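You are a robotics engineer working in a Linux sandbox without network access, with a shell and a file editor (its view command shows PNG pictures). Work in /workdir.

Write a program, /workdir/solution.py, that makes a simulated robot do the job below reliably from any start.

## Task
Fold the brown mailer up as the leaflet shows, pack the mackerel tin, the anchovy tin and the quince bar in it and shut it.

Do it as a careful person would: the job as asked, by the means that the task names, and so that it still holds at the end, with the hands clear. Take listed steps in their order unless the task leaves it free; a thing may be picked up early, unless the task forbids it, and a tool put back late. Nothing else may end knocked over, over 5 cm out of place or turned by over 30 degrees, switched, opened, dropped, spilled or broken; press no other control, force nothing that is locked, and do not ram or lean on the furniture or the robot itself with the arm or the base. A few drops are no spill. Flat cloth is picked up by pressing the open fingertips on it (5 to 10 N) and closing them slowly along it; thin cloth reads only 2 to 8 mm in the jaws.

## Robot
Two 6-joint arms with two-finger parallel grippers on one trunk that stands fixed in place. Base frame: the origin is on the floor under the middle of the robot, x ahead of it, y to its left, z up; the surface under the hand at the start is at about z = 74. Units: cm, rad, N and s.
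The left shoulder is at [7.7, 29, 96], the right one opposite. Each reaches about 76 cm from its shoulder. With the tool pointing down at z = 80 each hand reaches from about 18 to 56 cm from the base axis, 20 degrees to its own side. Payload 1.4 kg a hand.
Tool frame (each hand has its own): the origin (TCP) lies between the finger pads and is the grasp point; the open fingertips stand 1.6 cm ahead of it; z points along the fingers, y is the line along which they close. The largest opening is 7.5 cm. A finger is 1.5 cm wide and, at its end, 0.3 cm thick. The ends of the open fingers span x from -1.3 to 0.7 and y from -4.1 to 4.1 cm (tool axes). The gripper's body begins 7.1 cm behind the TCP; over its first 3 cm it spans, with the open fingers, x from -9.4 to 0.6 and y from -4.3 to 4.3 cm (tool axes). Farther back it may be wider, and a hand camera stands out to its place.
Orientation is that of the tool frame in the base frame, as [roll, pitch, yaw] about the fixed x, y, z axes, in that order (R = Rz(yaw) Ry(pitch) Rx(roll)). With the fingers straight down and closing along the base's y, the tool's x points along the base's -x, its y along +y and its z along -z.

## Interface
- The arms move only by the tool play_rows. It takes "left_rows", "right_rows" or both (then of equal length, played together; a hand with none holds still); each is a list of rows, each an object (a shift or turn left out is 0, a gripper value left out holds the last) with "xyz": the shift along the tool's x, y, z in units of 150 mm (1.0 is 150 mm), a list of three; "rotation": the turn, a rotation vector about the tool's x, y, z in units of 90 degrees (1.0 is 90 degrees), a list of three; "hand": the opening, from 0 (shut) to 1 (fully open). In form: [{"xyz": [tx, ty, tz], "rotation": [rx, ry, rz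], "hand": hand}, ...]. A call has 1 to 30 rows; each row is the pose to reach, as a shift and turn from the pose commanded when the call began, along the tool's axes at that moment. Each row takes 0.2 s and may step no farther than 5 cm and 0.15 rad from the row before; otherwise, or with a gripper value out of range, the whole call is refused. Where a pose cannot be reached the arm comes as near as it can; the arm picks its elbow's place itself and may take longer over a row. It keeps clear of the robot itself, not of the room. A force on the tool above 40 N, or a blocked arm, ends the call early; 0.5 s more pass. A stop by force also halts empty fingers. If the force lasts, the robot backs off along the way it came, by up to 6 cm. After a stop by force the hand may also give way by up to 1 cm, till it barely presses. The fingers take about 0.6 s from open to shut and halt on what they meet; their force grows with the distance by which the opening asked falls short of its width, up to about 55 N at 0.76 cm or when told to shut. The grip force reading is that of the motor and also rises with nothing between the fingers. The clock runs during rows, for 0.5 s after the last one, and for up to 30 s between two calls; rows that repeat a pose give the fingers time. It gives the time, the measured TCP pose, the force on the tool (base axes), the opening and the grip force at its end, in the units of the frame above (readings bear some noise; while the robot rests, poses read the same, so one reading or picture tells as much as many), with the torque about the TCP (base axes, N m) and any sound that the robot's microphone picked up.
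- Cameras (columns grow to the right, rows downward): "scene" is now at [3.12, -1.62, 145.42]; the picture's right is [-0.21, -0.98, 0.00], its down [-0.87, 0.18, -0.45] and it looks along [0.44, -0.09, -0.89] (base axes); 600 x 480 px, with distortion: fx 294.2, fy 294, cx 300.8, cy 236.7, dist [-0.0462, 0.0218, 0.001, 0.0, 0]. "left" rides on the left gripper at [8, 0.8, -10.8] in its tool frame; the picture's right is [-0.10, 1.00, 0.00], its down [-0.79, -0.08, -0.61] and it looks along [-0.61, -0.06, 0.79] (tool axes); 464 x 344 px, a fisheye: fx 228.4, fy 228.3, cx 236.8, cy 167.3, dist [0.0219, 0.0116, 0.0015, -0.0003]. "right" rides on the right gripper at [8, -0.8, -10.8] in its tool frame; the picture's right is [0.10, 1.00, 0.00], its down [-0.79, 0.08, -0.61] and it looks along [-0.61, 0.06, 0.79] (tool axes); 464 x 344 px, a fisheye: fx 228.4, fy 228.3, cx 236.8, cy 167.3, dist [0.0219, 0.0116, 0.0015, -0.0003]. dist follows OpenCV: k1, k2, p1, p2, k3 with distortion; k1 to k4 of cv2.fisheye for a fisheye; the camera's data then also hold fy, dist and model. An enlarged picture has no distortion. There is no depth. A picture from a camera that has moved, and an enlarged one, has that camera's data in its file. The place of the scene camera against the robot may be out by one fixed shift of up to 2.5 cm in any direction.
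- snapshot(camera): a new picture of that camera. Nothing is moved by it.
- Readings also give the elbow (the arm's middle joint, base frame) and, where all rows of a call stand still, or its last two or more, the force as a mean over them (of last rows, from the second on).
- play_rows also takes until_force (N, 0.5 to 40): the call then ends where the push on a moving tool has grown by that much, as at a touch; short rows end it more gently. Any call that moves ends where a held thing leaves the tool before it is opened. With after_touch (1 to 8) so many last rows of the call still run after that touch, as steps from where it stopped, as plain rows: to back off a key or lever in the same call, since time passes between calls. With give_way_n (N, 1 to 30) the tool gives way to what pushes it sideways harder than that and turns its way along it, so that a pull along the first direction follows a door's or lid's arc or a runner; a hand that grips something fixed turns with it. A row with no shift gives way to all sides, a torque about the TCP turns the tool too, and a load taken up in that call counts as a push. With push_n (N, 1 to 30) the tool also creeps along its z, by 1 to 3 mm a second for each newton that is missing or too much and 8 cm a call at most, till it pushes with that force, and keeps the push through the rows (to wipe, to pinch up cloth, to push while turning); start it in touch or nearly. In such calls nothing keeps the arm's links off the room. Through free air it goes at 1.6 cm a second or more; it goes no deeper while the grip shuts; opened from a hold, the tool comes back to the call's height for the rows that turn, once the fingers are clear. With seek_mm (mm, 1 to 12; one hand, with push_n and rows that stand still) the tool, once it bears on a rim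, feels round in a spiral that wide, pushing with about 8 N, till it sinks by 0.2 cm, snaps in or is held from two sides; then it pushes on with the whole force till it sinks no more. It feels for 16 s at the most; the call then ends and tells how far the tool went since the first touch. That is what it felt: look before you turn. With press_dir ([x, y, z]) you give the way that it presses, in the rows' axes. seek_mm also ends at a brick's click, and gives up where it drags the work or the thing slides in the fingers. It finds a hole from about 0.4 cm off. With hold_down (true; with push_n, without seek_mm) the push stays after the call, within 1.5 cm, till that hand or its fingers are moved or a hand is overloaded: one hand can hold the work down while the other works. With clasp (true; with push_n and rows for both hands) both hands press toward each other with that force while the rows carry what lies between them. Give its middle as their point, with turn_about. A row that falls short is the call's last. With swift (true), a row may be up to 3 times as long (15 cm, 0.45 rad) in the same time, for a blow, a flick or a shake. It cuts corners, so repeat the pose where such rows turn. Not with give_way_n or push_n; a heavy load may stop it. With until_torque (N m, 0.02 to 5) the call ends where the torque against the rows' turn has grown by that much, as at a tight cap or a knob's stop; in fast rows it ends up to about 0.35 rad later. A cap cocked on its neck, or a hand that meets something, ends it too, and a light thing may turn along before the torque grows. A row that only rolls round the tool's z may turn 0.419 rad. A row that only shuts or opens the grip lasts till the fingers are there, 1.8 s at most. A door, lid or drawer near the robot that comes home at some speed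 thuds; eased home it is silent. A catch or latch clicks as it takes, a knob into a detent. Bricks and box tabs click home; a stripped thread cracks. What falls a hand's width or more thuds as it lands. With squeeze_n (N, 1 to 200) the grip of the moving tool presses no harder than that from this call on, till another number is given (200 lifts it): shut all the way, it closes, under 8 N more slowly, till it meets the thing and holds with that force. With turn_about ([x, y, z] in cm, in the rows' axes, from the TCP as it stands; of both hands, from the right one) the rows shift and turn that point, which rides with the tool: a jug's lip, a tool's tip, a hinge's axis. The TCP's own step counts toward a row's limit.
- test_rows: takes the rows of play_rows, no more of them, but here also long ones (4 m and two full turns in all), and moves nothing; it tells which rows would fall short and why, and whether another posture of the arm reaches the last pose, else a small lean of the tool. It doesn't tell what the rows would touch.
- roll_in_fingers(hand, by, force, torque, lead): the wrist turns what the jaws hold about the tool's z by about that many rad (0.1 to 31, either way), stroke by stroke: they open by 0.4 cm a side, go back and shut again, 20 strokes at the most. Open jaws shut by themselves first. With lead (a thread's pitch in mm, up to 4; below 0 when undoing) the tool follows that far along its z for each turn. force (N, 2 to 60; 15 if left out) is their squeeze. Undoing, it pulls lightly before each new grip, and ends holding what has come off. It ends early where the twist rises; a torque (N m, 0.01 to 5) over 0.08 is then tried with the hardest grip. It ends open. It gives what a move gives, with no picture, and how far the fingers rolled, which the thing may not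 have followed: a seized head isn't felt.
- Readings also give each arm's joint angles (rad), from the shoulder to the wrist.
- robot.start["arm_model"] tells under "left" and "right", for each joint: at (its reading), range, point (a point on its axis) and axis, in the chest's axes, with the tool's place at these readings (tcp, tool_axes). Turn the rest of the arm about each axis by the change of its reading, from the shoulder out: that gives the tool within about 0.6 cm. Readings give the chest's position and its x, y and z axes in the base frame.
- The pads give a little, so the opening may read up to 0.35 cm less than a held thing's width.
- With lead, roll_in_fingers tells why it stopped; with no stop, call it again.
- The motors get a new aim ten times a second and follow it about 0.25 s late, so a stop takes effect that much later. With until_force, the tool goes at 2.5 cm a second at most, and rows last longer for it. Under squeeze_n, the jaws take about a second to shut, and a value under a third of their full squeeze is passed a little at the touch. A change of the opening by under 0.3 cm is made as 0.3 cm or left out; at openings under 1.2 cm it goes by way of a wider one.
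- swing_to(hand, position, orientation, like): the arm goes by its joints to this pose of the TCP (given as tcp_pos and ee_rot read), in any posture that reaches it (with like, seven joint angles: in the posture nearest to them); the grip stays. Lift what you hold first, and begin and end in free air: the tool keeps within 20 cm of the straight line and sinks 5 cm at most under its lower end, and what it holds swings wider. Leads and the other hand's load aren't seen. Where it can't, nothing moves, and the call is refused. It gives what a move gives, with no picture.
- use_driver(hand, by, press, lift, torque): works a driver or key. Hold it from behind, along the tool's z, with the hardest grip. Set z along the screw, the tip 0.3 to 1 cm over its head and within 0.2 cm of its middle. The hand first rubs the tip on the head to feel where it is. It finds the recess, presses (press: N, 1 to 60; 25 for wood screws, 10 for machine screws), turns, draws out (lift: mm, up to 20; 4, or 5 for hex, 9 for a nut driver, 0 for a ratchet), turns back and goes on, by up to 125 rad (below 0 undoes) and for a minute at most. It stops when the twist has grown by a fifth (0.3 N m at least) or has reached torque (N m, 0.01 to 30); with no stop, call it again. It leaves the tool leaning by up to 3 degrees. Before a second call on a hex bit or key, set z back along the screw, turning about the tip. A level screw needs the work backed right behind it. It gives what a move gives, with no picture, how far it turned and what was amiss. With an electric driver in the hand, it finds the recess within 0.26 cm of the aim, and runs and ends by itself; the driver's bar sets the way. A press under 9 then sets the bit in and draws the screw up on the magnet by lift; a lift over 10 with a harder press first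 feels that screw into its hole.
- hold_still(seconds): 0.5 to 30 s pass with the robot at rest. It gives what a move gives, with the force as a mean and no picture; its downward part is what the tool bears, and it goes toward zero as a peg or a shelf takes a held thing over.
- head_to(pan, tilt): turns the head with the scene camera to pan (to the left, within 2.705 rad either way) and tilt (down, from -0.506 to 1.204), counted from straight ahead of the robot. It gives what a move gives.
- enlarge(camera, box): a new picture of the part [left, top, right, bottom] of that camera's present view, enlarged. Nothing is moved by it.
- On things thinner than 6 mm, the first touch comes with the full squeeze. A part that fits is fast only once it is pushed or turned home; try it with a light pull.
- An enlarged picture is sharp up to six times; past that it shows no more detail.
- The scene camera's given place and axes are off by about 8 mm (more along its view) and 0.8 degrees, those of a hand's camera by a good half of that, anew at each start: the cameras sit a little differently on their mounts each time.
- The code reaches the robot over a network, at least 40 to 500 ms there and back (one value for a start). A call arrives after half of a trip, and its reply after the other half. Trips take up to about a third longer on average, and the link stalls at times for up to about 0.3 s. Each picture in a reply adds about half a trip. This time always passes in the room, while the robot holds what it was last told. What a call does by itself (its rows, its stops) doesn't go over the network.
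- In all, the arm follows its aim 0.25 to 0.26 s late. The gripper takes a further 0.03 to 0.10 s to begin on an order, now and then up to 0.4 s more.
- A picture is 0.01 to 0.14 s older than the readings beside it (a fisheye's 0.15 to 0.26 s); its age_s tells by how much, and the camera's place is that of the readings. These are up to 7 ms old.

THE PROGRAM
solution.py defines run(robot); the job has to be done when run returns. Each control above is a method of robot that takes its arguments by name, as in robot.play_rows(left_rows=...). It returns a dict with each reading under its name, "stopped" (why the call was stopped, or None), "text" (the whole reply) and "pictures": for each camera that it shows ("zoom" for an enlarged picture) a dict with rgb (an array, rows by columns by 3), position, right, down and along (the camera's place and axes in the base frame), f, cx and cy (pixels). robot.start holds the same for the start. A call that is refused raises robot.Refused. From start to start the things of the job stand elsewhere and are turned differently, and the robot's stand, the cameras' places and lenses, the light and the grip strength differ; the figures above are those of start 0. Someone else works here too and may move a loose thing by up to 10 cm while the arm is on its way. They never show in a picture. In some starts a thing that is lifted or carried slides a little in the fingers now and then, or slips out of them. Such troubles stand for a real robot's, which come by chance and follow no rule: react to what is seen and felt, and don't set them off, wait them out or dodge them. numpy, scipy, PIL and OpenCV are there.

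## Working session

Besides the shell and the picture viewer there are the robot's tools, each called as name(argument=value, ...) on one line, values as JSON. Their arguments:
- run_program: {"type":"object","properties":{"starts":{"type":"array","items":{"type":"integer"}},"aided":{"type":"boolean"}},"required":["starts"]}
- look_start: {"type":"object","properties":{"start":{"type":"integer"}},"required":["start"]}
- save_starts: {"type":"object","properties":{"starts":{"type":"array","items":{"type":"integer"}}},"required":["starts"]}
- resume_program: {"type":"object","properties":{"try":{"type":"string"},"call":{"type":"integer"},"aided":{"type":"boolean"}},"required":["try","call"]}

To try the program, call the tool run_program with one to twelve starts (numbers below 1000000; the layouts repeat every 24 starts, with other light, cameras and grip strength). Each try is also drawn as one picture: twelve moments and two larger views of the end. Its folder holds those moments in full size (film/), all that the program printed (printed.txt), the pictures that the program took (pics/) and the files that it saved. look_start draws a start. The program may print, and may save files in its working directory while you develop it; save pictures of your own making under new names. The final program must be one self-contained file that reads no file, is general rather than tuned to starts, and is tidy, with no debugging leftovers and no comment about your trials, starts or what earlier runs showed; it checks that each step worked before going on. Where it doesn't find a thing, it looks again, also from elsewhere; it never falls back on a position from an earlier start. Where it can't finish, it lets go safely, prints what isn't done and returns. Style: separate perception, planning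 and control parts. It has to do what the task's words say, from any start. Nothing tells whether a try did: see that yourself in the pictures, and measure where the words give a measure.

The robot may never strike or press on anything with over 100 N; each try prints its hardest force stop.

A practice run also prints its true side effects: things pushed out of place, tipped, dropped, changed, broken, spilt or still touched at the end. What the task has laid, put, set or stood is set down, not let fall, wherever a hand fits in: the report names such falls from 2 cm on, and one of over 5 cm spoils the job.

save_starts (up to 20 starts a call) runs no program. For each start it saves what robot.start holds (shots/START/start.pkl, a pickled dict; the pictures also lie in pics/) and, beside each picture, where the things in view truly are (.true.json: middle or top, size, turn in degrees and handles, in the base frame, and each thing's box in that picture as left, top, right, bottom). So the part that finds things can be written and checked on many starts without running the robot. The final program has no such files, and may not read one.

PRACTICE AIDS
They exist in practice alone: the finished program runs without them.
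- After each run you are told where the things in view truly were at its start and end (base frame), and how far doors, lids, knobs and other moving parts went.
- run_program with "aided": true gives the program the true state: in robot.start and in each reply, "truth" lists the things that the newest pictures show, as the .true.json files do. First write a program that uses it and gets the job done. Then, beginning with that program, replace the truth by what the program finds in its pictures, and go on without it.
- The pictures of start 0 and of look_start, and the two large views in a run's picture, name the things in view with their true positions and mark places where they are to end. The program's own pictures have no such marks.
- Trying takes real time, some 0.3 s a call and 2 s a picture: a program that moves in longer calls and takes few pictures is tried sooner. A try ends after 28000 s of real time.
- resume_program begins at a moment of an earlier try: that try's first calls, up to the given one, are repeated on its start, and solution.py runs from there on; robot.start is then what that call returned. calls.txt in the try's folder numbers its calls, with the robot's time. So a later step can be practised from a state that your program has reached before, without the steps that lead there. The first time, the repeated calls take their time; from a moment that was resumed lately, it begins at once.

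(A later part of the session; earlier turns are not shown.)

run_program(starts=[24,25,27,30], aided=true)

```text
start 24: the program ran to its end; ended at 866 s after 430 calls; force stops 0; side effects: none; picture: runs/088_start24/film.png
truly, at the start (base frame, cm): brown mailer middle [42.2, 1.6, 74.1], turned -140.0 degrees; mackerel tin middle [50.4, 32.3, 75.0], turned -24.0 degrees; brown mailer inside top [42.5, 1.3, 74.3], turned -140.0 degrees; anchovy tin middle [36.5, 24.1, 74.9], turned -176.0 degrees; quince bar middle [37.9, -48.6, 74.9], turned 59.0 degrees; brown mailer front wall middle [36.0, 8.9, 74.1], turned to 0.0 degrees (shut 90.0, open 0.0); brown mailer right front ear middle [26.3, 0.5, 74.1], turned to -0.0 degrees (shut 90.0, open 0.0); brown mailer right wall top middle [29.3, -9.4, 74.1], turned to 0.0 degrees (shut 90.0, open 0.0); brown mailer right inner wall middle [26.7, -11.6, 74.1], turned to 0.0 degrees (shut 90.0, open 0.0); brown mailer right outer wall middle [31.9, -7.1, 74.1], turned to 0.0 degrees (shut 90.0, open 0.0); brown mailer right back ear middle [38.5, -13.9, 74.1], turned to 0.0 degrees (shut 90.0, open 0.0); brown mailer left front ear middle [45.9, 17.1, 74.1], turned to -0.0 degrees (shut 90.0, open 0.0); brown mailer right lid wing middle [45.8, -20.4, 74.1], turned to 0.0 degrees (shut 90.0, open 0.0); brown mailer left outer wall middle [52.5, 10.4, 74.1], turned to 0.0 degrees (shut 90.0, open 0.0); brown mailer back wall middle [48.4, -5.7, 74.1], turned to -0.0 degrees (shut 90.0, open 0.0); brown mailer left wall top middle [55.1, 12.6, 74.1], turned to 0.0 degrees (shut 90.0, open 0.0)
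truly, at the end (base frame, cm): brown mailer middle [42.7, 0.5, 74.1], turned -85.0 degrees; brown mailer left wall top middle [41.8, 10.5, 80.5], turned to 80.0 degrees (shut 90.0, open 0.0); brown mailer left outer wall middle [41.7, 10.8, 77.3], turned to 89.6 degrees (shut 90.0, open 0.0); brown mailer right wall top middle [43.6, -9.5, 80.5], turned to 80.2 degrees (shut 90.0, open 0.0); brown mailer left inner wall middle [41.8, 10.1, 77.5], turned to 99.3 degrees (shut 90.0, open 0.0); brown mailer left lid wing middle [41.9, 9.4, 77.9], turned to 95.7 degrees (shut 90.0, open 0.0); brown mailer right outer wall middle [43.6, -9.8, 77.3], turned to 89.6 degrees (shut 90.0, open 0.0); brown mailer right inner wall middle [43.5, -9.1, 77.5], turned to 99.1 degrees (shut 90.0, open 0.0); brown mailer right lid wing middle [43.4, -8.1, 77.9], turned to 103.3 degrees (shut 90.0, open 0.0); leaflet middle [69.7, -50.8, 87.3], turned -97.0 degrees
truly, parts that move: brown mailer front wall turns from 90 (shut) to 0 (open) degrees: 0 at the start, -0.2 to 149.5 on the way, 89.2 at the end; brown mailer right front ear turns from 90 (shut) to 0 (open) degrees: -0 at the start, -29.4 to 172 on the way, 89.6 at the end; brown mailer right wall top turns from 90 (shut) to 0 (open) degrees: 0 at the start, 0 to 98.6 on the way, 80.2 at the end; brown mailer right inner wall turns from 90 (shut) to 0 (open) degrees: 0 at the start, 0 to 110.4 on the way, 99.1 at the end; brown mailer right outer wall turns from 90 (shut) to 0 (open) degrees: 0 at the start, 0 to 90.4 on the way, 89.6 at the end; brown mailer right back ear turns from 90 (shut) to 0 (open) degrees: 0 at the start, -30.3 to 169.8 on the way, 89.6 at the end; brown mailer left front ear turns from 90 (shut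) to 0 (open) degrees: -0 at the start, -29.4 to 172 on the way, 89.6 at the end; brown mailer right lid wing turns from 90 (shut) to 0 (open) degrees: 0 at the start, 0 to 172 on the way, 103.3 at the end
344 Trying to pack the quince bar: the quince bar is no longer where it was seen.
430 The mailer is folded, packed and shut.

start 25: the program ran to its end; ended at 784 s after 467 calls; force stops 0; side effects: none; picture: runs/088_start25/film.png
truly, at the start (base frame, cm): brown mailer middle [54.9, -10.3, 74.1], turned 62.0 degrees; mackerel tin middle [49.3, 31.5, 75.0], turned -111.0 degrees; brown mailer inside top [54.6, -10.1, 74.3], turned 62.0 degrees; anchovy tin middle [51.0, 18.8, 74.9], turned 150.0 degrees; quince bar middle [39.9, -63.6, 74.9], turned 80.0 degrees; brown mailer tuck flap middle [30.2, 2.8, 74.1], turned to -0.0 degrees (shut 90.0, open 0.0); brown mailer left back ear middle [40.5, -17.3, 74.1], turned to 0.0 degrees (shut 90.0, open 0.0); brown mailer lid middle [38.2, -1.4, 74.1], turned to 0.0 degrees (shut 90.0, open 0.0); brown mailer left lid wing middle [32.6, -11.6, 74.1], turned to 0.0 degrees (shut 90.0, open 0.0); brown mailer right lid wing middle [43.5, 8.8, 74.1], turned to 0.0 degrees (shut 90.0, open 0.0); brown mailer left inner wall middle [45.3, -28.4, 74.1], turned to 0.0 degrees (shut 90.0, open 0.0); brown mailer left wall top middle [46.9, -25.3, 74.1], turned to 0.0 degrees (shut 90.0, open 0.0); brown mailer left outer wall middle [48.6, -22.2, 74.1], turned to 0.0 degrees (shut 90.0, open 0.0); brown mailer back wall middle [46.5, -5.8, 74.1], turned to -0.0 degrees (shut 90.0, open 0.0); brown mailer right back ear middle [52.6, 5.4, 74.1], turned to 0.0 degrees (shut 90.0, open 0.0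); brown mailer left front ear middle [57.2, -26.1, 74.1], turned to -0.0 degrees (shut 90.0, open 0.0)
truly, at the end (base frame, cm): brown mailer middle [42.6, 0.6, 74.1], turned -89.0 degrees; brown mailer left wall top middle [42.3, 10.6, 80.5], turned to 80.1 degrees (shut 90.0, open 0.0); brown mailer right wall top middle [42.8, -9.5, 80.5], turned to 80.4 degrees (shut 90.0, open 0.0); brown mailer left outer wall middle [42.3, 10.9, 77.3], turned to 89.6 degrees (shut 90.0, open 0.0); brown mailer left inner wall middle [42.4, 10.2, 77.5], turned to 99.1 degrees (shut 90.0, open 0.0); brown mailer left lid wing middle [42.4, 9.6, 77.9], turned to 95.0 degrees (shut 90.0, open 0.0); brown mailer right outer wall middle [42.8, -9.8, 77.3], turned to 89.6 degrees (shut 90.0, open 0.0); brown mailer right inner wall middle [42.8, -9.1, 77.5], turned to 98.8 degrees (shut 90.0, open 0.0); brown mailer right lid wing middle [42.7, -7.0, 78.5], turned to 133.9 degrees (shut 90.0, open 0.0)
truly, parts that move: brown mailer tuck flap turns from 90 (shut) to 0 (open) degrees: -0 at the start, -2 to 121.8 on the way, 88.7 at the end; brown mailer left back ear turns from 90 (shut) to 0 (open) degrees: 0 at the start, -31.2 to 172 on the way, 89.6 at the end; brown mailer lid turns from 90 (shut) to 0 (open) degrees: 0 at the start, -8.9 to 91 on the way, 90.9 at the end; brown mailer left lid wing turns from 90 (shut) to 0 (open) degrees: 0 at the start, 0 to 172 on the way, 95 at the end; brown mailer right lid wing turns from 90 (shut) to 0 (open) degrees: 0 at the start, 0 to 172 on the way, 133.9 at the end; brown mailer left inner wall turns from 90 (shut) to 0 (open) degrees: 0 at the start, 0 to 108.5 on the way, 99.1 at the end; brown mailer left wall top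 turns from 90 (shut) to 0 (open) degrees: 0 at the start, -0.1 to 99.3 on the way, 80.1 at the end; brown mailer left outer wall turns from 90 (shut) to 0 (open) degrees: 0 at the start, 0 to 90.4 on the way, 89.6 at the end
208 Trying to raise the front wall: the left fingers stand 0.0 cm apart, which does not fit the front wall.
467 The mailer is folded, packed and shut.

start 27: the program ran to its end; ended at 814 s after 450 calls; force stops 0; side effects: none; picture: runs/088_start27/film.png
truly, at the start (base frame, cm): brown mailer middle [43.4, -6.8, 74.1], turned -1.0 degrees; mackerel tin middle [50.6, 42.0, 75.0], turned 24.0 degrees; brown mailer inside top [43.4, -6.4, 74.3], turned -1.0 degrees; anchovy tin middle [36.6, 34.1, 74.9], turned 171.0 degrees; quince bar middle [49.2, -32.1, 74.9], turned -57.0 degrees; brown mailer left lid wing middle [32.3, 12.5, 74.1], turned to 0.0 degrees (shut 90.0, open 0.0); brown mailer tuck flap middle [44.1, 21.1, 74.1], turned to -0.0 degrees (shut 90.0, open 0.0); brown mailer lid middle [43.8, 12.1, 74.1], turned to 0.0 degrees (shut 90.0, open 0.0); brown mailer left back ear middle [30.7, 2.9, 74.1], turned to 0.0 degrees (shut 90.0, open 0.0); brown mailer back wall middle [43.6, 2.7, 74.1], turned to -0.0 degrees (shut 90.0, open 0.0); brown mailer right lid wing middle [55.4, 11.9, 74.1], turned to 0.0 degrees (shut 90.0, open 0.0); brown mailer left outer wall middle [29.9, -6.5, 74.1], turned to -0.0 degrees (shut 90.0, open 0.0); brown mailer left wall top middle [26.4, -6.4, 74.1], turned to 0.0 degrees (shut 90.0, open 0.0); brown mailer right back ear middle [56.5, 2.3, 74.1], turned to 0.0 degrees (shut 90.0, open 0.0); brown mailer left inner wall middle [22.9, -6.3, 74.1], turned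 to 0.0 degrees (shut 90.0, open 0.0); brown mailer left front ear middle [30.3, -15.9, 74.1], turned to -0.0 degrees (shut 90.0, open 0.0)
truly, at the end (base frame, cm): brown mailer middle [42.3, 0.4, 74.1], turned -83.0 degrees; brown mailer left wall top middle [41.0, 10.3, 80.5], turned to 80.3 degrees (shut 90.0, open 0.0); brown mailer left outer wall middle [41.0, 10.6, 77.3], turned to 89.6 degrees (shut 90.0, open 0.0); brown mailer left inner wall middle [41.1, 9.9, 77.5], turned to 98.9 degrees (shut 90.0, open 0.0); brown mailer right wall top middle [43.6, -9.6, 80.5], turned to 80.7 degrees (shut 90.0, open 0.0); brown mailer left lid wing middle [41.2, 9.3, 77.9], turned to 95.4 degrees (shut 90.0, open 0.0); brown mailer right outer wall middle [43.7, -9.9, 77.3], turned to 89.6 degrees (shut 90.0, open 0.0); brown mailer right inner wall middle [43.6, -9.2, 77.5], turned to 98.6 degrees (shut 90.0, open 0.0); brown mailer right lid wing middle [43.4, -8.2, 77.9], turned to 103.3 degrees (shut 90.0, open 0.0)
truly, parts that move: brown mailer left lid wing turns from 90 (shut) to 0 (open) degrees: 0 at the start, 0 to 172 on the way, 95.4 at the end; brown mailer tuck flap turns from 90 (shut) to 0 (open) degrees: -0 at the start, -2 to 123.6 on the way, 88.7 at the end; brown mailer lid turns from 90 (shut) to 0 (open) degrees: 0 at the start, -8.7 to 91 on the way, 90.9 at the end; brown mailer left back ear turns from 90 (shut) to 0 (open) degrees: 0 at the start, -31.1 to 172 on the way, 89.6 at the end; brown mailer back wall turns from 90 (shut) to 0 (open) degrees: -0 at the start, -0 to 150.1 on the way, 91.2 at the end; brown mailer right lid wing turns from 90 (shut) to 0 (open) degrees: 0 at the start, 0 to 172 on the way, 103.3 at the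 end; brown mailer left outer wall turns from 90 (shut) to 0 (open) degrees: -0 at the start, -0 to 90.4 on the way, 89.6 at the end; brown mailer left wall top turns from 90 (shut) to 0 (open) degrees: 0 at the start, 0 to 98.9 on the way, 80.3 at the end
164 Trying to raise the front wall: the left fingers stand 0.0 cm apart, which does not fit the front wall.
450 The mailer is folded, packed and shut.

start 30: the program ran to its end; ended at 816 s after 417 calls; force stops 0; side effects: none; picture: runs/088_start30/film.png
truly, at the start (base frame, cm): brown mailer middle [38.2, 3.1, 74.1], turned -98.0 degrees; mackerel tin middle [32.7, 39.7, 75.0], turned 178.0 degrees; brown mailer inside top [38.6, 3.0, 74.3], turned -98.0 degrees; anchovy tin middle [62.4, 24.8, 74.9], turned -158.0 degrees; quince bar middle [32.4, -32.6, 74.9], turned -61.0 degrees; brown mailer left front ear middle [30.6, 17.0, 74.1], turned to -0.0 degrees (shut 90.0, open 0.0); brown mailer right front ear middle [27.2, -8.5, 74.1], turned to -0.0 degrees (shut 90.0, open 0.0); brown mailer left wall top middle [40.5, 19.9, 74.1], turned to 0.0 degrees (shut 90.0, open 0.0); brown mailer left inner wall middle [40.9, 23.3, 74.1], turned to 0.0 degrees (shut 90.0, open 0.0); brown mailer left outer wall middle [40.0, 16.4, 74.1], turned to 0.0 degrees (shut 90.0, open 0.0); brown mailer front wall middle [28.8, 4.3, 74.1], turned to 0.0 degrees (shut 90.0, open 0.0); brown mailer right outer wall middle [36.5, -10.3, 74.1], turned to 0.0 degrees (shut 90.0, open 0.0); brown mailer right wall top middle [36.0, -13.8, 74.1], turned to 0.0 degrees (shut 90.0, open 0.0); brown mailer left back ear middle [49.3, 14.6, 74.1], turned to 0.0 degrees (shut 90.0, open 0.0); brown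 mailer right inner wall middle [35.6, -17.2, 74.1], turned to 0.0 degrees (shut 90.0, open 0.0); brown mailer right back ear middle [45.9, -10.9, 74.1], turned to 0.0 degrees (shut 90.0, open 0.0)
truly, at the end (base frame, cm): brown mailer left wall top middle [41.4, 11.4, 80.5], turned to 80.3 degrees (shut 90.0, open 0.0); brown mailer right wall top middle [42.6, -8.6, 80.5], turned to 80.3 degrees (shut 90.0, open 0.0); brown mailer left outer wall middle [41.4, 11.7, 77.3], turned to 89.6 degrees (shut 90.0, open 0.0); brown mailer left inner wall middle [41.4, 11.0, 77.5], turned to 98.9 degrees (shut 90.0, open 0.0); brown mailer right outer wall middle [42.6, -9.0, 77.3], turned to 89.6 degrees (shut 90.0, open 0.0); brown mailer left lid wing middle [41.5, 10.3, 77.9], turned to 95.3 degrees (shut 90.0, open 0.0); brown mailer right inner wall middle [42.6, -8.3, 77.5], turned to 98.9 degrees (shut 90.0, open 0.0); brown mailer right lid wing middle [42.5, -7.3, 77.9], turned to 103.3 degrees (shut 90.0, open 0.0)
truly, parts that move: brown mailer left front ear turns from 90 (shut) to 0 (open) degrees: -0 at the start, -29.2 to 168.2 on the way, 89.6 at the end; brown mailer right front ear turns from 90 (shut) to 0 (open) degrees: -0 at the start, -29.2 to 172 on the way, 89.6 at the end; brown mailer left wall top turns from 90 (shut) to 0 (open) degrees: 0 at the start, 0 to 99.3 on the way, 80.3 at the end; brown mailer left inner wall turns from 90 (shut) to 0 (open) degrees: 0 at the start, 0 to 106.8 on the way, 98.9 at the end; brown mailer left outer wall turns from 90 (shut) to 0 (open) degrees: 0 at the start, 0 to 90.4 on the way, 89.6 at the end; brown mailer front wall turns from 90 (shut) to 0 (open) degrees: 0 at the start, 0 to 149.5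 on the way, 89.3 at the end; brown mailer right outer wall turns from 90 (shut) to 0 (open) degrees: 0 at the start, 0 to 90.4 on the way, 89.6 at the end; brown mailer right wall top turns from 90 (shut) to 0 (open) degrees: 0 at the start, 0 to 99.2 on the way, 80.3 at the end
417 The mailer is folded, packed and shut.
```

View /workdir/runs/088_start25/film.png

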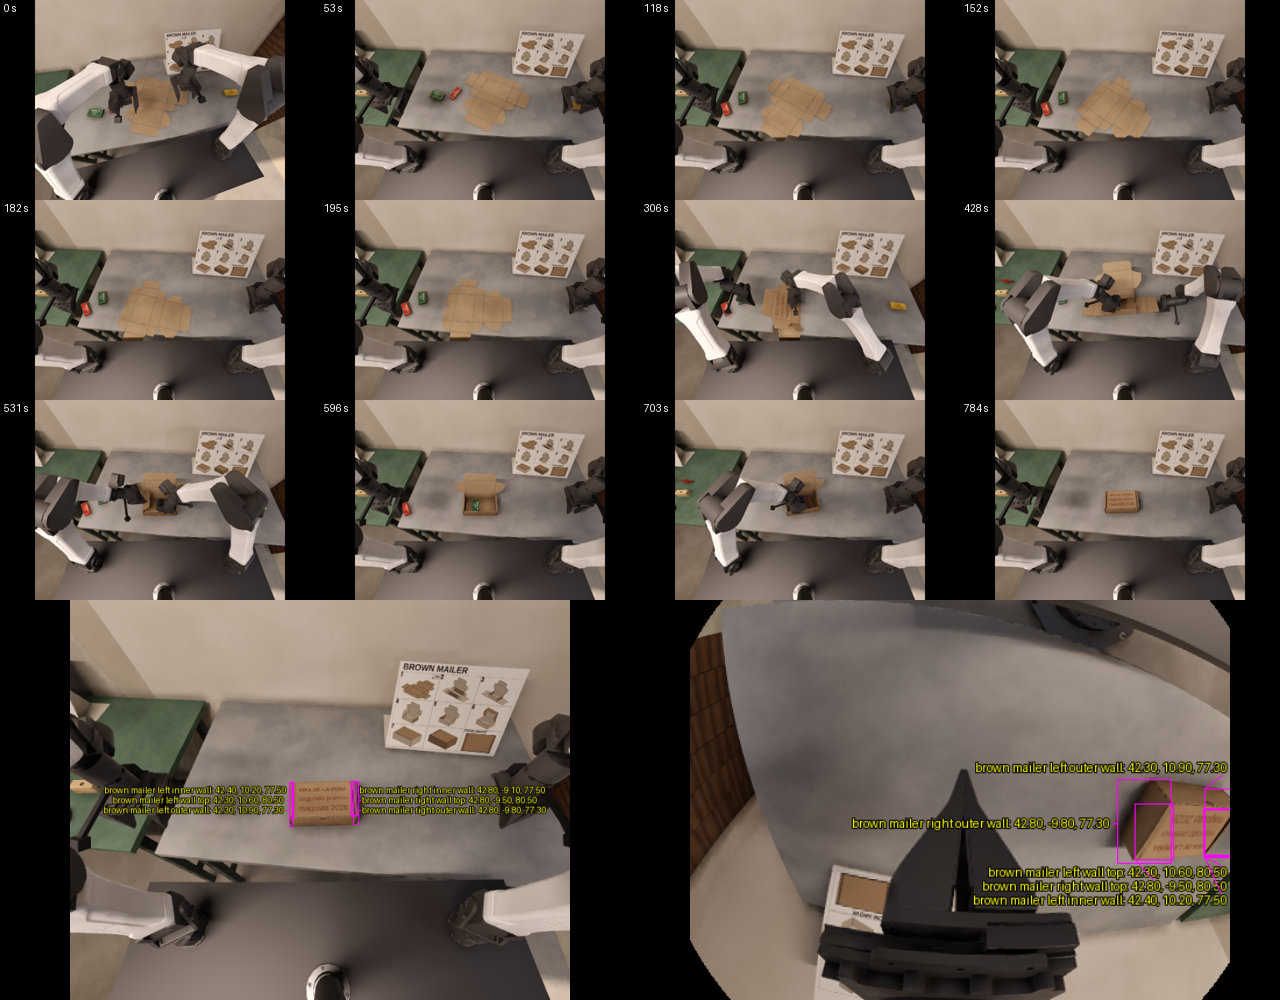

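```bash
cd /workdir; cp solution.py tmp/sol088.py; mkdir -p tmp/src088 && cp src/*.py tmp/src088/; cat tmp/many9.txt; for s in 24 25 27 30; do echo "--- $s"; grep -E "^==|^!!|seen|side view|stop|heard" runs/088_start$s/log.txt | grep -v "left the tool" | tr '\n' ';' | sed 's/   */ /g' | cut -c1-2600; echo; done
```

```text
9 172 Trying to lock the right wall: the right fingers stand 2.59 cm apart, which does not fit the double wall.
9 190 Trying to lock the right wall: the right fingers stand 3.77 cm apart, which does not fit the double wall.
9 235 Stopped: could not lock the right wall. Not done: folding the mailer, packing the goods, shutting the lid.
9 467s worst 36 box 42.1,5.3,-81 F=87 B=76 Ld=8 Tk=-0 lfe=94 lbe=87 lw=-0 lo=0 lt=0 li=-0 rbe=86 rw=65 ro=61 rt=38 ri=62 
--- 24
== measure the arms (call 4, 5s);== lay the blank ready (call 61, 67s);== raise the front wall (call 168, 219s);== raise the back wall (call 188, 277s);== turn the box (call 201, 314s);== fold the left ears in (call 215, 350s); seen lfe=108;== fold the right ears in (call 227, 387s);== lift the right wall (call 239, 423s);== lock the right wall (call 250, 450s); heard click, click;== lift the left wall (call 272, 518s);== lock the left wall (call 283, 545s); heard click, click;== pack the mackerel tin (call 301, 602s);== pack the anchovy tin (call 320, 637s);== pack the quince bar (call 339, 672s);!! Trying to pack the quince bar: the quince bar is no longer where it was seen.;== fold the left wing (call 369, 724s);== place the box for shutting (call 381, 756s);== shut the lid (call 385, 767s); seen Ld=50 Tk=27; side view 87.1,75.9;!! The mailer is folded, packed and shut.;

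--- 25
== measure the arms (call 4, 4s);== lay the blank ready (call 61, 49s);== raise the front wall (call 199, 193s);!! Trying to raise the front wall: the left fingers stand 0.0 cm apart, which does not fit the front wall.;== raise the back wall (call 237, 279s);== turn the box (call 250, 313s);== fold the left ears in (call 264, 346s);== fold the right ears in (call 276, 379s);== lift the right wall (call 288, 413s);== lock the right wall (call 299, 436s); heard click, click;== lift the left wall (call 321, 498s);== lock the left wall (call 332, 522s); heard click, click;== pack the mackerel tin (call 348, 565s);== pack the anchovy tin (call 367, 595s);== pack the quince bar (call 386, 626s);== fold the left wing (call 407, 660s);== place the box for shutting (call 419, 689s);== shut the lid (call 423, 699s); seen Ld=42 Tk=-2 rw=100; side view 88.9,73.2;!! The mailer is folded, packed and shut.;

--- 27
== measure the arms (call 4, 3s);== lay the blank ready (call 61, 48s);== raise the front wall (call 155, 156s);!! Trying to raise the front wall: the left fingers stand 0.0 cm apart, which does not fit the front wall.;== raise the back wall (call 193, 240s);== turn the box (call 206, 274s);== fold the left ears in (call 220, 305s); seen lfe=108;== fold the right ears in (call 232, 338s);== lift the right wall (call 244, 372s);== lock the right wall (call 255, 395s); heard click, click;== lift the left wall (call 293, 504s);== lock the left wall (call 304, 529s); heard click, click;== pack the mackerel tin (call 325, 590s);== pack the anchovy tin (call 352, 632s);== pack the quince bar (call 371, 661s);== fold the left wing (call 390, 691s);== place the box for shutting (call 402, 720s);== shut the lid (call 406, 729s); seen Ld=49 Tk=27; side view 88.2,73.2;!! The mailer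 is folded, packed and shut.;

--- 30
== measure the arms (call 4, 4s);== lay the blank ready (call 61, 59s);== raise the front wall (call 160, 193s);== raise the back wall (call 180, 248s); seen y=7.7;== turn the box (call 193, 283s); seen y=0.1;== fold the left ears in (call 207, 317s); seen y=0.1 lfe=105;== fold the right ears in (call 219, 352s); seen y=0.1;== lift the right wall (call 231, 387s);== lock the right wall (call 242, 413s); heard click, click; seen y=0.7;== lift the left wall (call 267, 489s); seen y=0.7; seen y=0.5;== lock the left wall (call 278, 515s); heard click, click; seen y=0.5; seen y=0.5;== pack the mackerel tin (call 299, 581s); seen y=0.5; seen y=0.5;== pack the anchovy tin (call 318, 613s); seen y=0.5; seen y=0.5;== pack the quince bar (call 337, 648s); seen y=0.5; seen y=0.5;== fold the left wing (call 356, 680s);== place the box for shutting (call 368, 712s);== shut the lid (call 372, 722s); seen Ld=49 Tk=28; side view 92.1,90.0;!! The mailer is folded, packed and shut.;
```

```bash
cd /workdir; dev/lg 088_start25 419 470
```

```text
420 slide_box0 box 41.8,0.5,-81 m:41.5,3.5,1.3,-171 a:42.1,-3.5,1.2,-169 q:40.8,2.6,3.2,-170 |r 4.0,-6.3,4.5 w0.26
421 let_go0 |r 8.2,-6.1,11.8 d0.2,-0.3,-0.9 w3.25
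== shut the lid (call 423, 699s)
427 fold_wing0 |r 13.3,8.6,10.4 d0.1,-0.3,-0.9
428 fold_wing1 box 41.8,0.5,-81 z0.1 t2 Ld=8 rw=41 |r 12.4,3.4,10.4 d-0.0,-0.7,-0.9 w3.95
429 fold_wing2 box 41.8,0.5,-81 Ld=4 rw=68 |r 11.3,2.5,11.4 d-0.2,-0.7,0.1 w6.05
430 fold_wing3 Ld=2 rw=88 |r 10.1,2.0,11.4 d-0.2,-0.7,0.1 w6.05
431 fold_wing4 Ld=-3 rw=142 |r 6.8,4.2,11.6 w4.16
432 fold_wing5 Ld=2 rw=172 |r 7.0,5.9,11.4 w0.61
433 take_lid0 |r 6.6,5.9,14.1 d0.5,-0.1,-0.5 w0.64
434 take_lid1 |r 7.0,5.8,5.9 d0.6,-0.4,-0.6 w0.62
436 lower_lid0 |l -19.8,-6.1,16.8 d0.0,-0.2,-0.7
437 lower_lid1 Ld=76 |r 6.7,0.3,7.4 w0.62
440 crease_flap1 Tk=4 |l -1.4,-10.1,10.6
441 crease_flap2 Tk=24 |l -2.1,-11.3,8.8 d-0.5,-1.2,-0.6
442 crease_flap3 Tk=26 |l -2.3,-11.8,7.4 d-1.0,-1.7,-1.1
443 crease_flap4 Tk=37 |l -2.4,-11.4,6.3 d-1.0,-1.6,-1.3
444 crease_flap5 box 42.4,0.4,-83 Tk=47 m:42.1,3.3,1.3,-173 q:41.4,2.5,3.2,-173 |l -2.4,-10.9,5.3 d-1.1,-1.2,-1.3
445 crease_flap6 Tk=17 |l -1.4,-11.4,10.3 d-0.1,-0.7,-0.6
446 crease_flap7 Ld=54 |r 6.7,5.7,5.5 d0.7,0.0,-0.9 w0.66 |l -1.2,-6.8,17.8
448 tuck_flap0 Tk=24 |l -1.1,-7.7,14.8 |r 6.8,5.4,5.2 d0.3,-0.8,-1.3 w0.7
449 tuck_flap1 Ld=59 Tk=43 |l -1.6,-8.1,12.5 |r 6.8,5.1,4.7 d0.4,-1.1,-1.7 w0.82
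450 tuck_flap2 Tk=52 |l -1.5,-7.7,11.8 |r 6.8,5.0,4.6 d0.4,-1.2,-1.9 w0.83
451 tuck_flap3 Tk=67 |l -1.4,-7.2,11.1 |r 6.8,5.0,4.6 d0.4,-1.2,-1.9 w0.83
452 tuck_flap4 Tk=97 |l -1.4,-5.9,10.1 |r 6.8,4.9,4.5 d0.3,-1.2,-1.9 w0.83
453 tuck_flap5 box 42.5,0.5,-86 Tk=122 a:42.4,-3.7,1.2,-175 |l -1.3,-4.4,9.9 d-0.3,0.6,0.0 |r 6.6,5.1,4.8 d0.3,-1.1,-1.7 w0.77
454 tuck_flap6 box 42.7,0.5,-89 Ld=74 Tk=117 m:42.6,3.2,1.3,-179 q:41.8,2.6,3.2,-179 |l -1.4,-5.2,6.6 d-0.7,0.8,0.0 |r 6.1,5.6,5.3 d0.1,-0.7,-1.2 w0.64
455 press_lid_home0 Tk=100 |l -2.2,-4.2,12.5 |r 6.2,6.1,5.7 d0.3,-0.3,-0.7 w0.62
458 press_lid_home3 Ld=91 Tk=89 rw=134 |r 15.0,6.9,5.8 d0.2,-0.3,-0.6 w1.54 |l -3.5,3.4,6.4 d-0.6,-0.4,-0.7
460 press_lid_home5 |r 7.0,-3.9,6.2 d1.3,-0.2,-0.3 |l -3.2,3.3,6.6
461 press_lid_home6 |l -6.2,3.2,11.6 d0.1,-0.3,-1.0
462 press_lid_home7 |r 9.4,-3.7,11.8 d0.3,-0.4,-0.9
   seen Ld=42 Tk=-2 rw=100
   side view 88.9,73.2
!! The mailer is folded, packed and shut.
```

```bash
cd /workdir && ls runs | head -8; ls runs/001*/pics runs/002*/pics 2>/dev/null | head -30
```

```text
003_start0
004_start4
005_start4
006_start4
007_start4
008_start4
009_start4
010_start4
```

```bash
cd /workdir && for s in 24 27 30; do echo --- $s; grep -E "into_box|press_lid_home|slide_box0|tuck_flap6" runs/088_start$s/log.txt | tail -28 | grep -E "[maq]:|Ld|rw" | cut -c1-190; done; grep -E "into_box" runs/088_start25/log.txt | grep -E "[maq]:"| cut -c1-150; sed -n 1,135p src/0_base.py
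```

```text
--- 24
313 into_box0 m:40.8,3.6,8.7,-3 |l -3.4,-0.6,8.2 w5.41 
314 into_box1 m:41.3,3.3,6.1,-3 |l -3.3,0.0,5.5 w5.41 
315 into_box2 m:41.4,3.8,1.4,-3 |l -3.7,0.1,0.7 d-0.3,-0.7,0.1 w5.38 
332 into_box0 a:40.6,-3.3,8.7,175 |l 3.5,-0.2,8.5 w4.62 
333 into_box1 a:40.9,-3.6,6.0,175 |l 3.7,0.2,5.8 w4.62 
334 into_box2 a:41.1,-3.4,1.2,176 |l 3.5,0.3,1.0 d-0.2,-0.5,0.3 w4.6 
362 into_box0 q:40.6,3.0,8.9,-3 |r -2.8,-0.3,8.5 w4.42 
363 into_box1 q:41.1,3.5,6.2,-3 |r -3.2,0.2,5.8 w4.42 
364 into_box2 q:41.0,3.1,3.2,-3 |r -2.8,0.2,2.7 d0.2,-0.6,0.1 w4.39 
382 slide_box0 box 42.4,0.0,-82 m:42.2,3.6,1.3,7 a:43.1,-3.5,1.2,-174 q:41.9,2.9,3.2,8 |r 3.6,-6.2,4.6 w0.25 
417 tuck_flap6 Ld=73 m:42.8,3.9,1.3,4 q:42.5,3.2,3.2,4 |l -2.5,-4.8,6.2 d-1.3,0.8,-0.4 |r 6.0,5.8,5.4 d0.1,-0.6,-1.1 w0.6 
421 press_lid_home3 Ld=91 Tk=89 rw=103 |r 14.8,6.5,5.8 d-0.1,-0.3,-0.7 w1.47 |l -3.8,4.0,6.5 d-0.7,-0.4,-0.7 
--- 27
345 into_box0 m:40.5,4.2,8.9,-5 |l -3.4,-0.4,8.4 w5.4 
346 into_box1 m:41.0,3.9,6.2,-5 |l -3.2,0.1,5.6 w5.4 
347 into_box2 m:41.0,4.3,1.3,-4 |l -3.6,0.0,0.7 d-0.2,-0.8,0.0 w5.4 
364 into_box0 a:40.4,-2.7,8.6,175 |l 3.5,-0.4,8.3 w4.59 
365 into_box1 a:40.8,-3.2,6.1,175 |l 3.9,0.1,5.7 w4.59 
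366 into_box2 a:41.0,-2.8,1.2,176 |l 3.5,0.2,0.8 d-0.1,-0.6,0.2 w4.58 
383 into_box0 q:40.9,3.7,8.8,-2 |r -3.0,-0.5,8.4 w4.39 
384 into_box1 q:41.3,4.1,6.2,-2 |r -3.2,0.1,5.7 w4.39 
385 into_box2 q:41.3,3.8,3.2,-3 |r -2.9,0.1,2.6 d0.3,-0.6,-0.1 w4.39 
403 slide_box0 box 42.4,0.2,-80 m:41.3,3.5,1.3,9 a:42.9,-3.4,1.2,-171 q:41.7,3.1,3.2,10 |r 3.5,-6.3,4.7 w0.25 
437 tuck_flap6 box 42.6,0.2,-83 Ld=72 Tk=120 |l -2.6,-4.9,6.1 d-1.1,0.7,-0.4 |r 5.9,6.0,5.4 d0.0,-0.4,-1.1 w0.65 
441 press_lid_home3 box 42.3,0.3,-83 Ld=91 Tk=89 rw=103 |r 14.6,6.7,5.8 d-0.2,-0.2,-0.6 w1.53 |l -3.9,4.3,6.4 d-0.8,-0.3,-0.8 
--- 30
311 into_box0 m:40.9,4.7,8.5,180 |l -2.6,-0.2,8.3 w5.42 
312 into_box1 m:41.3,4.4,5.9,180 |l -2.3,0.2,5.7 w5.42 
313 into_box2 m:41.6,4.7,1.3,180 |l -2.4,0.4,1.0 w5.4 
330 into_box0 a:40.6,-2.3,8.4,174 |l 4.6,0.1,8.5 w4.68 
331 into_box1 a:40.8,-2.5,5.8,174 |l 4.7,0.4,5.8 w4.68 
332 into_box2 a:40.9,-2.3,1.2,174 |l 4.6,0.3,1.2 d0.0,-0.6,0.5 w4.64 
349 into_box0 q:40.5,4.0,8.5,0 |r -1.9,-0.2,8.3 w4.42 
350 into_box1 q:40.9,4.3,5.9,0 |r -2.1,0.3,5.7 w4.42 
351 into_box2 q:40.9,4.1,3.2,0 |r -1.9,0.3,2.9 d0.0,-0.6,0.3 w4.4 
369 slide_box0 box 42.3,0.8,-81 m:42.3,4.2,1.3,-169 a:43.0,-2.8,1.2,-175 q:41.7,3.5,3.2,10 |r 4.1,-6.5,4.6 w0.24 
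404 tuck_flap6 Ld=72 Tk=120 |l -1.6,-4.8,6.3 d-1.1,0.7,-0.2 |r 6.9,6.0,5.4 d0.1,-0.5,-1.1 w0.6 
408 press_lid_home3 box 42.0,1.3,-87 Ld=91 Tk=89 rw=103 |r 15.8,6.8,5.8 d-0.1,-0.3,-0.6 w1.5 |l -2.9,4.1,6.4 d-0.9,-0.5,-0.8 
360 into_box0 m:39.9,4.6,8.0,179 |l -3.0,-0.6,8.1 w5.38 
361 into_box1 m:40.3,4.3,5.3,179 |l -2.8,-0.1,5.4 w5.38 
362 into_box2 m:40.8,4.4,1.3,180 |l -2.9,0.2,1.3 d0.1,-0.5,0.7 w5.38 
379 into_box0 a:39.7,-2.4,8.8,-180 |l 4.0,-0.5,8.4 w4.61 
380 into_box1 a:40.1,-2.8,6.1,-180 |l 4.3,-0.0,5.7 w4.59 
381 into_box2 a:40.2,-2.5,1.3,-179 |l 4.1,0.0,0.8 d0.1,-0.7,0.1 w4.59 
400 into_box0 q:39.3,3.5,8.1,180 |r -1.8,-0.5,8.1 w4.38 
401 into_box1 q:39.7,3.9,5.4,180 |r -2.1,-0.1,5.4 w4.38 
402 into_box2 q:40.0,3.7,3.2,180 |r -1.9,0.2,3.1 d0.3,-0.5,0.4 w4.38 
"""Folds the brown mailer as its leaflet shows, packs two tins and a quince bar in it and shuts it.

The parts are: models (mailer, goods, arms), perception (pictures to poses), planning (poses to
moves) and control (playing the moves, checking each step, trying again).
Lengths are in cm, forces in N, angles in degrees and joint angles in rad.
"""
import copy
import itertools
import math
from dataclasses import dataclass, field, replace

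import cv2
import numpy as np
from scipy.ndimage import gaussian_filter1d
from scipy.optimize import least_squares
from scipy.spatial.transform import Rotation


class Mishap(Exception):
    """Something did not go as planned."""


# ======================================================================================
# Models
# ======================================================================================

UP = np.array([0.0, 0.0, 1.0])
TABLE = 74.0
CARD = 0.3
SIDE = {'left': 1, 'right': -1}
OTHER = {'left': 'right', 'right': 'left'}


def unit(vector):
    return np.asarray(vector, float) / np.linalg.norm(vector)


def wrap(angle):
    return (angle + 180) % 360 - 180


def cos_sin(angle):
    return math.cos(math.radians(angle)), math.sin(math.radians(angle))


def level(heading):
    return np.array([*cos_sin(heading), 0.0])


def heading_of(vector):
    return math.degrees(math.atan2(vector[1], vector[0]))


def turned(x=0.0, y=0.0, z=0.0):
    """The rotation that a rotation vector stands for."""
    return cv2.Rodrigues(np.radians([float(x), float(y), float(z)]))[0]


def turn_vector(rotation):
    return np.degrees(Rotation.from_matrix(rotation).as_rotvec())


def ramp(value, low, high):
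    return np.clip((value - low) / (high - low), 0, 1)


# ---- The goods

@dataclass(frozen=True)
class Good:
    name: str
    colour: str
    length: float
    width: float
    height: float
    squeeze: float


MACKEREL = Good('mackerel tin', 'green', 10.0, 5.4, 2.0, 18)
ANCHOVY = Good('anchovy tin', 'red', 10.0, 4.6, 1.8, 18)
QUINCE = Good('quince bar', 'yellow', 9.6, 4.4, 1.8, 4.5)
GOODS = (MACKEREL, ANCHOVY, QUINCE)


# ---- The mailer. Its own frame lies in the middle of its base, x to the right, y toward the lid.

@dataclass(frozen=True)
class Panel:
    parent: str
    hinge: tuple
    axis: tuple
    outline: list


def cut_pattern():
    """The panels as they lie on the flat blank, parents first, outlines anticlockwise."""
    def mirrored(half):
        return half + [(-x, y) for x, y in half[::-1]]

    panels = {
        'base': Panel('', (0, 0, 0), (1, 0, 0), mirrored([(10.33, -6.4), (10.33, 6.4)])),
        'front': Panel('base', (0, -6.4, 0), (-1, 0, 0), mirrored([(10, -12.66), (10, -6.4)])),
        'back': Panel('base', (0, 6.4, 0), (1, 0, 0), mirrored([(10, 6.4), (10, 12.69)])),
        'lid': Panel('back', (0, 12.69, 0), (1, 0, 0), mirrored([(9.2, 12.69), (9.2, 25.13)])),
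        'flap': Panel('lid', (0, 25.13, 0), (1, 0, 0), mirrored([(8.8, 25.13), (8.8, 29.2), (8.3, 30.5), (7, 31)])),
    }
    ear = [(10, 6.75), (15.95, 6.75), (15.95, 11), (13.4, 12.3), (10, 12.5)]
    wing = [(9.2, 13), (11.2, 13.55), (12.75, 15), (14, 16.7), (14.65, 18.6), (14.65, 22.8), (9.2, 24.7)]
    for side, m in (('right', 1), ('left', -1)):
        for name, parent, outline in (
                ('front ear', 'front', [(x, -y) for x, y in ear[::-1]]),
                ('back ear', 'back', ear),
                ('wing', 'lid', wing),
                ('outer', 'base', [(10.33, -6.55), (16.63, -6.55), (16.63, 6.55), (10.33, 6.55)]),
                ('top', f'{side} outer', [(16.63, -6.15), (17.3, -6.15), (17.3, 6.15), (16.63, 6.15)]),
                ('inner', f'{side} top', [(17.3, -6.15), (23.5, -5.85), (23.5, 5.85), (17.3, 6.15)])):
            panels[f'{side} {name}'] = Panel(parent, (m * outline[0][0], 0, 0), (0, -m, 0),
                                             [(m * x, y) for x, y in outline[::m]])
    return panels


PANELS = cut_pattern()
CREASES = list(PANELS)[1:]
PIVOT = np.array([0.0, 5.3, 0.0])  # the middle of the smallest circle round the blank
BLANK_RADIUS = 26.5


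class Mailer(dict):
    """The mailer's place (x, y, yaw, and the tilt that lifts its front) and the angle of each crease.
    That of the back wall is counted from the table."""

    def __missing__(self, key):
        return 0.0

    def but(self, changes):
```

```bash
cd /workdir && for s in 24 25 27 30; do echo --- $s; grep -E "lw=" runs/088_start$s/log.txt | tail -2 | cut -c1-190; done; dev/lg 088_start27 255 293; dev/lg 088_start30 242 267 | grep -E "lock|heard|stop"
```

```text
--- 24
378 fold_wing5 Ld=2 lw=172 |l -6.5,6.2,11.7 w0.62 
379 leave_wing0 lw=96 |l -15.4,0.4,11.2 w6.81 
--- 25
416 fold_wing5 Ld=1 lw=172 |l -6.0,6.0,11.5 w0.62 
417 leave_wing0 lw=95 |l -15.2,0.1,11.0 w6.85 
--- 27
399 fold_wing5 Ld=1 lw=172 |l -6.8,6.1,11.4 w0.59 
400 leave_wing0 lw=96 |l -15.6,0.3,11.0 w6.8 
--- 30
365 fold_wing5 Ld=1 lw=172 |l -5.7,6.1,11.8 w0.6 
366 leave_wing0 lw=96 |l -14.7,0.4,11.2 w6.8 
258 right_wall2 B=92 rbe=91 |r 10.8,0.2,5.4 d0.2,-0.6,-0.2 w2.91
259 right_wall3 B=87 rbe=88 |r 10.4,1.0,9.9 d-0.1,-0.5,-0.5 w4.51
260 turn_side_over0 |r 21.4,-1.5,0.4 d0.4,-0.1,-0.6 |l -3.6,-6.5,3.2 w0.21
261 turn_side_over1 ro=88 rt=6 ri=5 |r 10.5,-1.4,10.0
262 turn_side_over2 ro=90 rt=26 ri=13 |r 7.9,-1.8,10.1 d-1.2,-0.6,0.8 w1.5 |l -3.3,-6.6,3.3 w0.21
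263 turn_side_over3 rt=88 |r 5.5,-1.8,5.9 d0.6,-0.7,-0.7 w6.66 |l -3.6,-6.5,3.3 w0.21
264 roll_side_down0 rt=99 ri=54 |r 10.4,-1.7,1.8 w3.2
265 roll_side_down1 rt=82 ri=84 |r 9.9,-1.7,1.8 d-0.5,-0.4,0.3 w2.0
266 lock_side0 |r 9.4,-1.6,1.9 d-0.6,-0.4,0.1 w1.99
267 lock_side1 |r 9.7,-2.2,0.8 d-0.3,-1.0,-0.2 w2.05
268 lock_side2 rt=76 ri=95 |r 10.2,-1.6,1.6 d-0.2,-0.3,-0.6 w1.76
270 lock_side1 rt=71 ri=104 |r 9.9,-2.2,0.1 d-0.1,-1.0,-0.9 w1.52
271 lock_side2 |r 10.3,-1.5,1.4 d-0.1,-0.3,-0.8 w1.53
272 lock_side0 ri=111 |r 9.9,-1.5,1.3 w0.86
273 lock_side1 |r 10.2,-2.1,0.8 d0.2,-0.8,-0.2 w0.86
275 let_go0 box 40.4,1.0,-91 |l -7.1,-6.9,10.9 d-0.2,-0.3,-0.5 w3.31
278 right_wall1 |l -10.6,1.3,6.0 d-0.4,-0.3,-0.4 w4.5
279 right_wall2 B=91 lbe=91 |l -10.5,1.1,5.6 w2.9
280 right_wall3 F=85 lbe=88 |l -10.2,0.9,9.7 d-0.1,-0.3,-0.7 w4.5
284 grip_front2 F=89 |l -2.9,-6.6,3.6 w0.23
285 lock_side0 rt=74 ri=106 |r 9.9,-0.9,2.3 d-0.6,0.4,0.5 w0.88
   heard click, click
286 lock_side1 rt=81 ri=100 |r 10.4,-1.6,1.3 w0.9
287 lock_side2 |r 10.3,-1.0,2.2 d-0.6,0.3,0.0 w1.61
288 leave_side0 |r 11.3,-5.2,11.2 d0.3,-0.1,-0.5
291 let_go0 |l -7.1,-7.1,10.8 d-0.3,-0.3,-0.6 w3.34
== lift the left wall (call 293, 504s)
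253 lock_side0 rt=92 ri=72 |r 10.0,-1.6,2.0 d-0.8,-0.4,0.2 w2.3
254 lock_side1 |r 10.5,-2.2,0.9 d-0.3,-1.0,-0.1 w2.36
255 lock_side2 rt=84 ri=82 |r 10.8,-1.6,1.7 d-0.5,-0.4,-0.5 w2.12
256 lock_side0 |r 10.1,-1.5,1.7 d-0.6,-0.3,-0.1 w2.12
257 lock_side1 |r 10.5,-2.1,0.7 d-0.3,-0.9,-0.3 w2.18
258 lock_side2 rt=75 ri=97 |r 10.9,-1.5,1.1 d-0.3,-0.4,-1.1 w1.78
259 lock_side0 rt=71 ri=109 |r 10.6,-1.5,1.1 d-0.1,-0.4,-0.7 w0.9
   heard click, click
260 lock_side1 rt=80 ri=100 |r 11.2,-1.8,0.3 d0.3,-0.9,-0.7 w0.92
```

```bash
cd /workdir && ls tmp/*.png | head -50; grep -l -i leaflet tmp/*.py | head; ls runs/003_start0/pics | head
```

```text
tmp/a.png
tmp/leaf.png
tmp/m.png
tmp/m0.png
tmp/m1.png
tmp/rect.png
tmp/sol088.py
004_zoom.png
009_zoom.png
```

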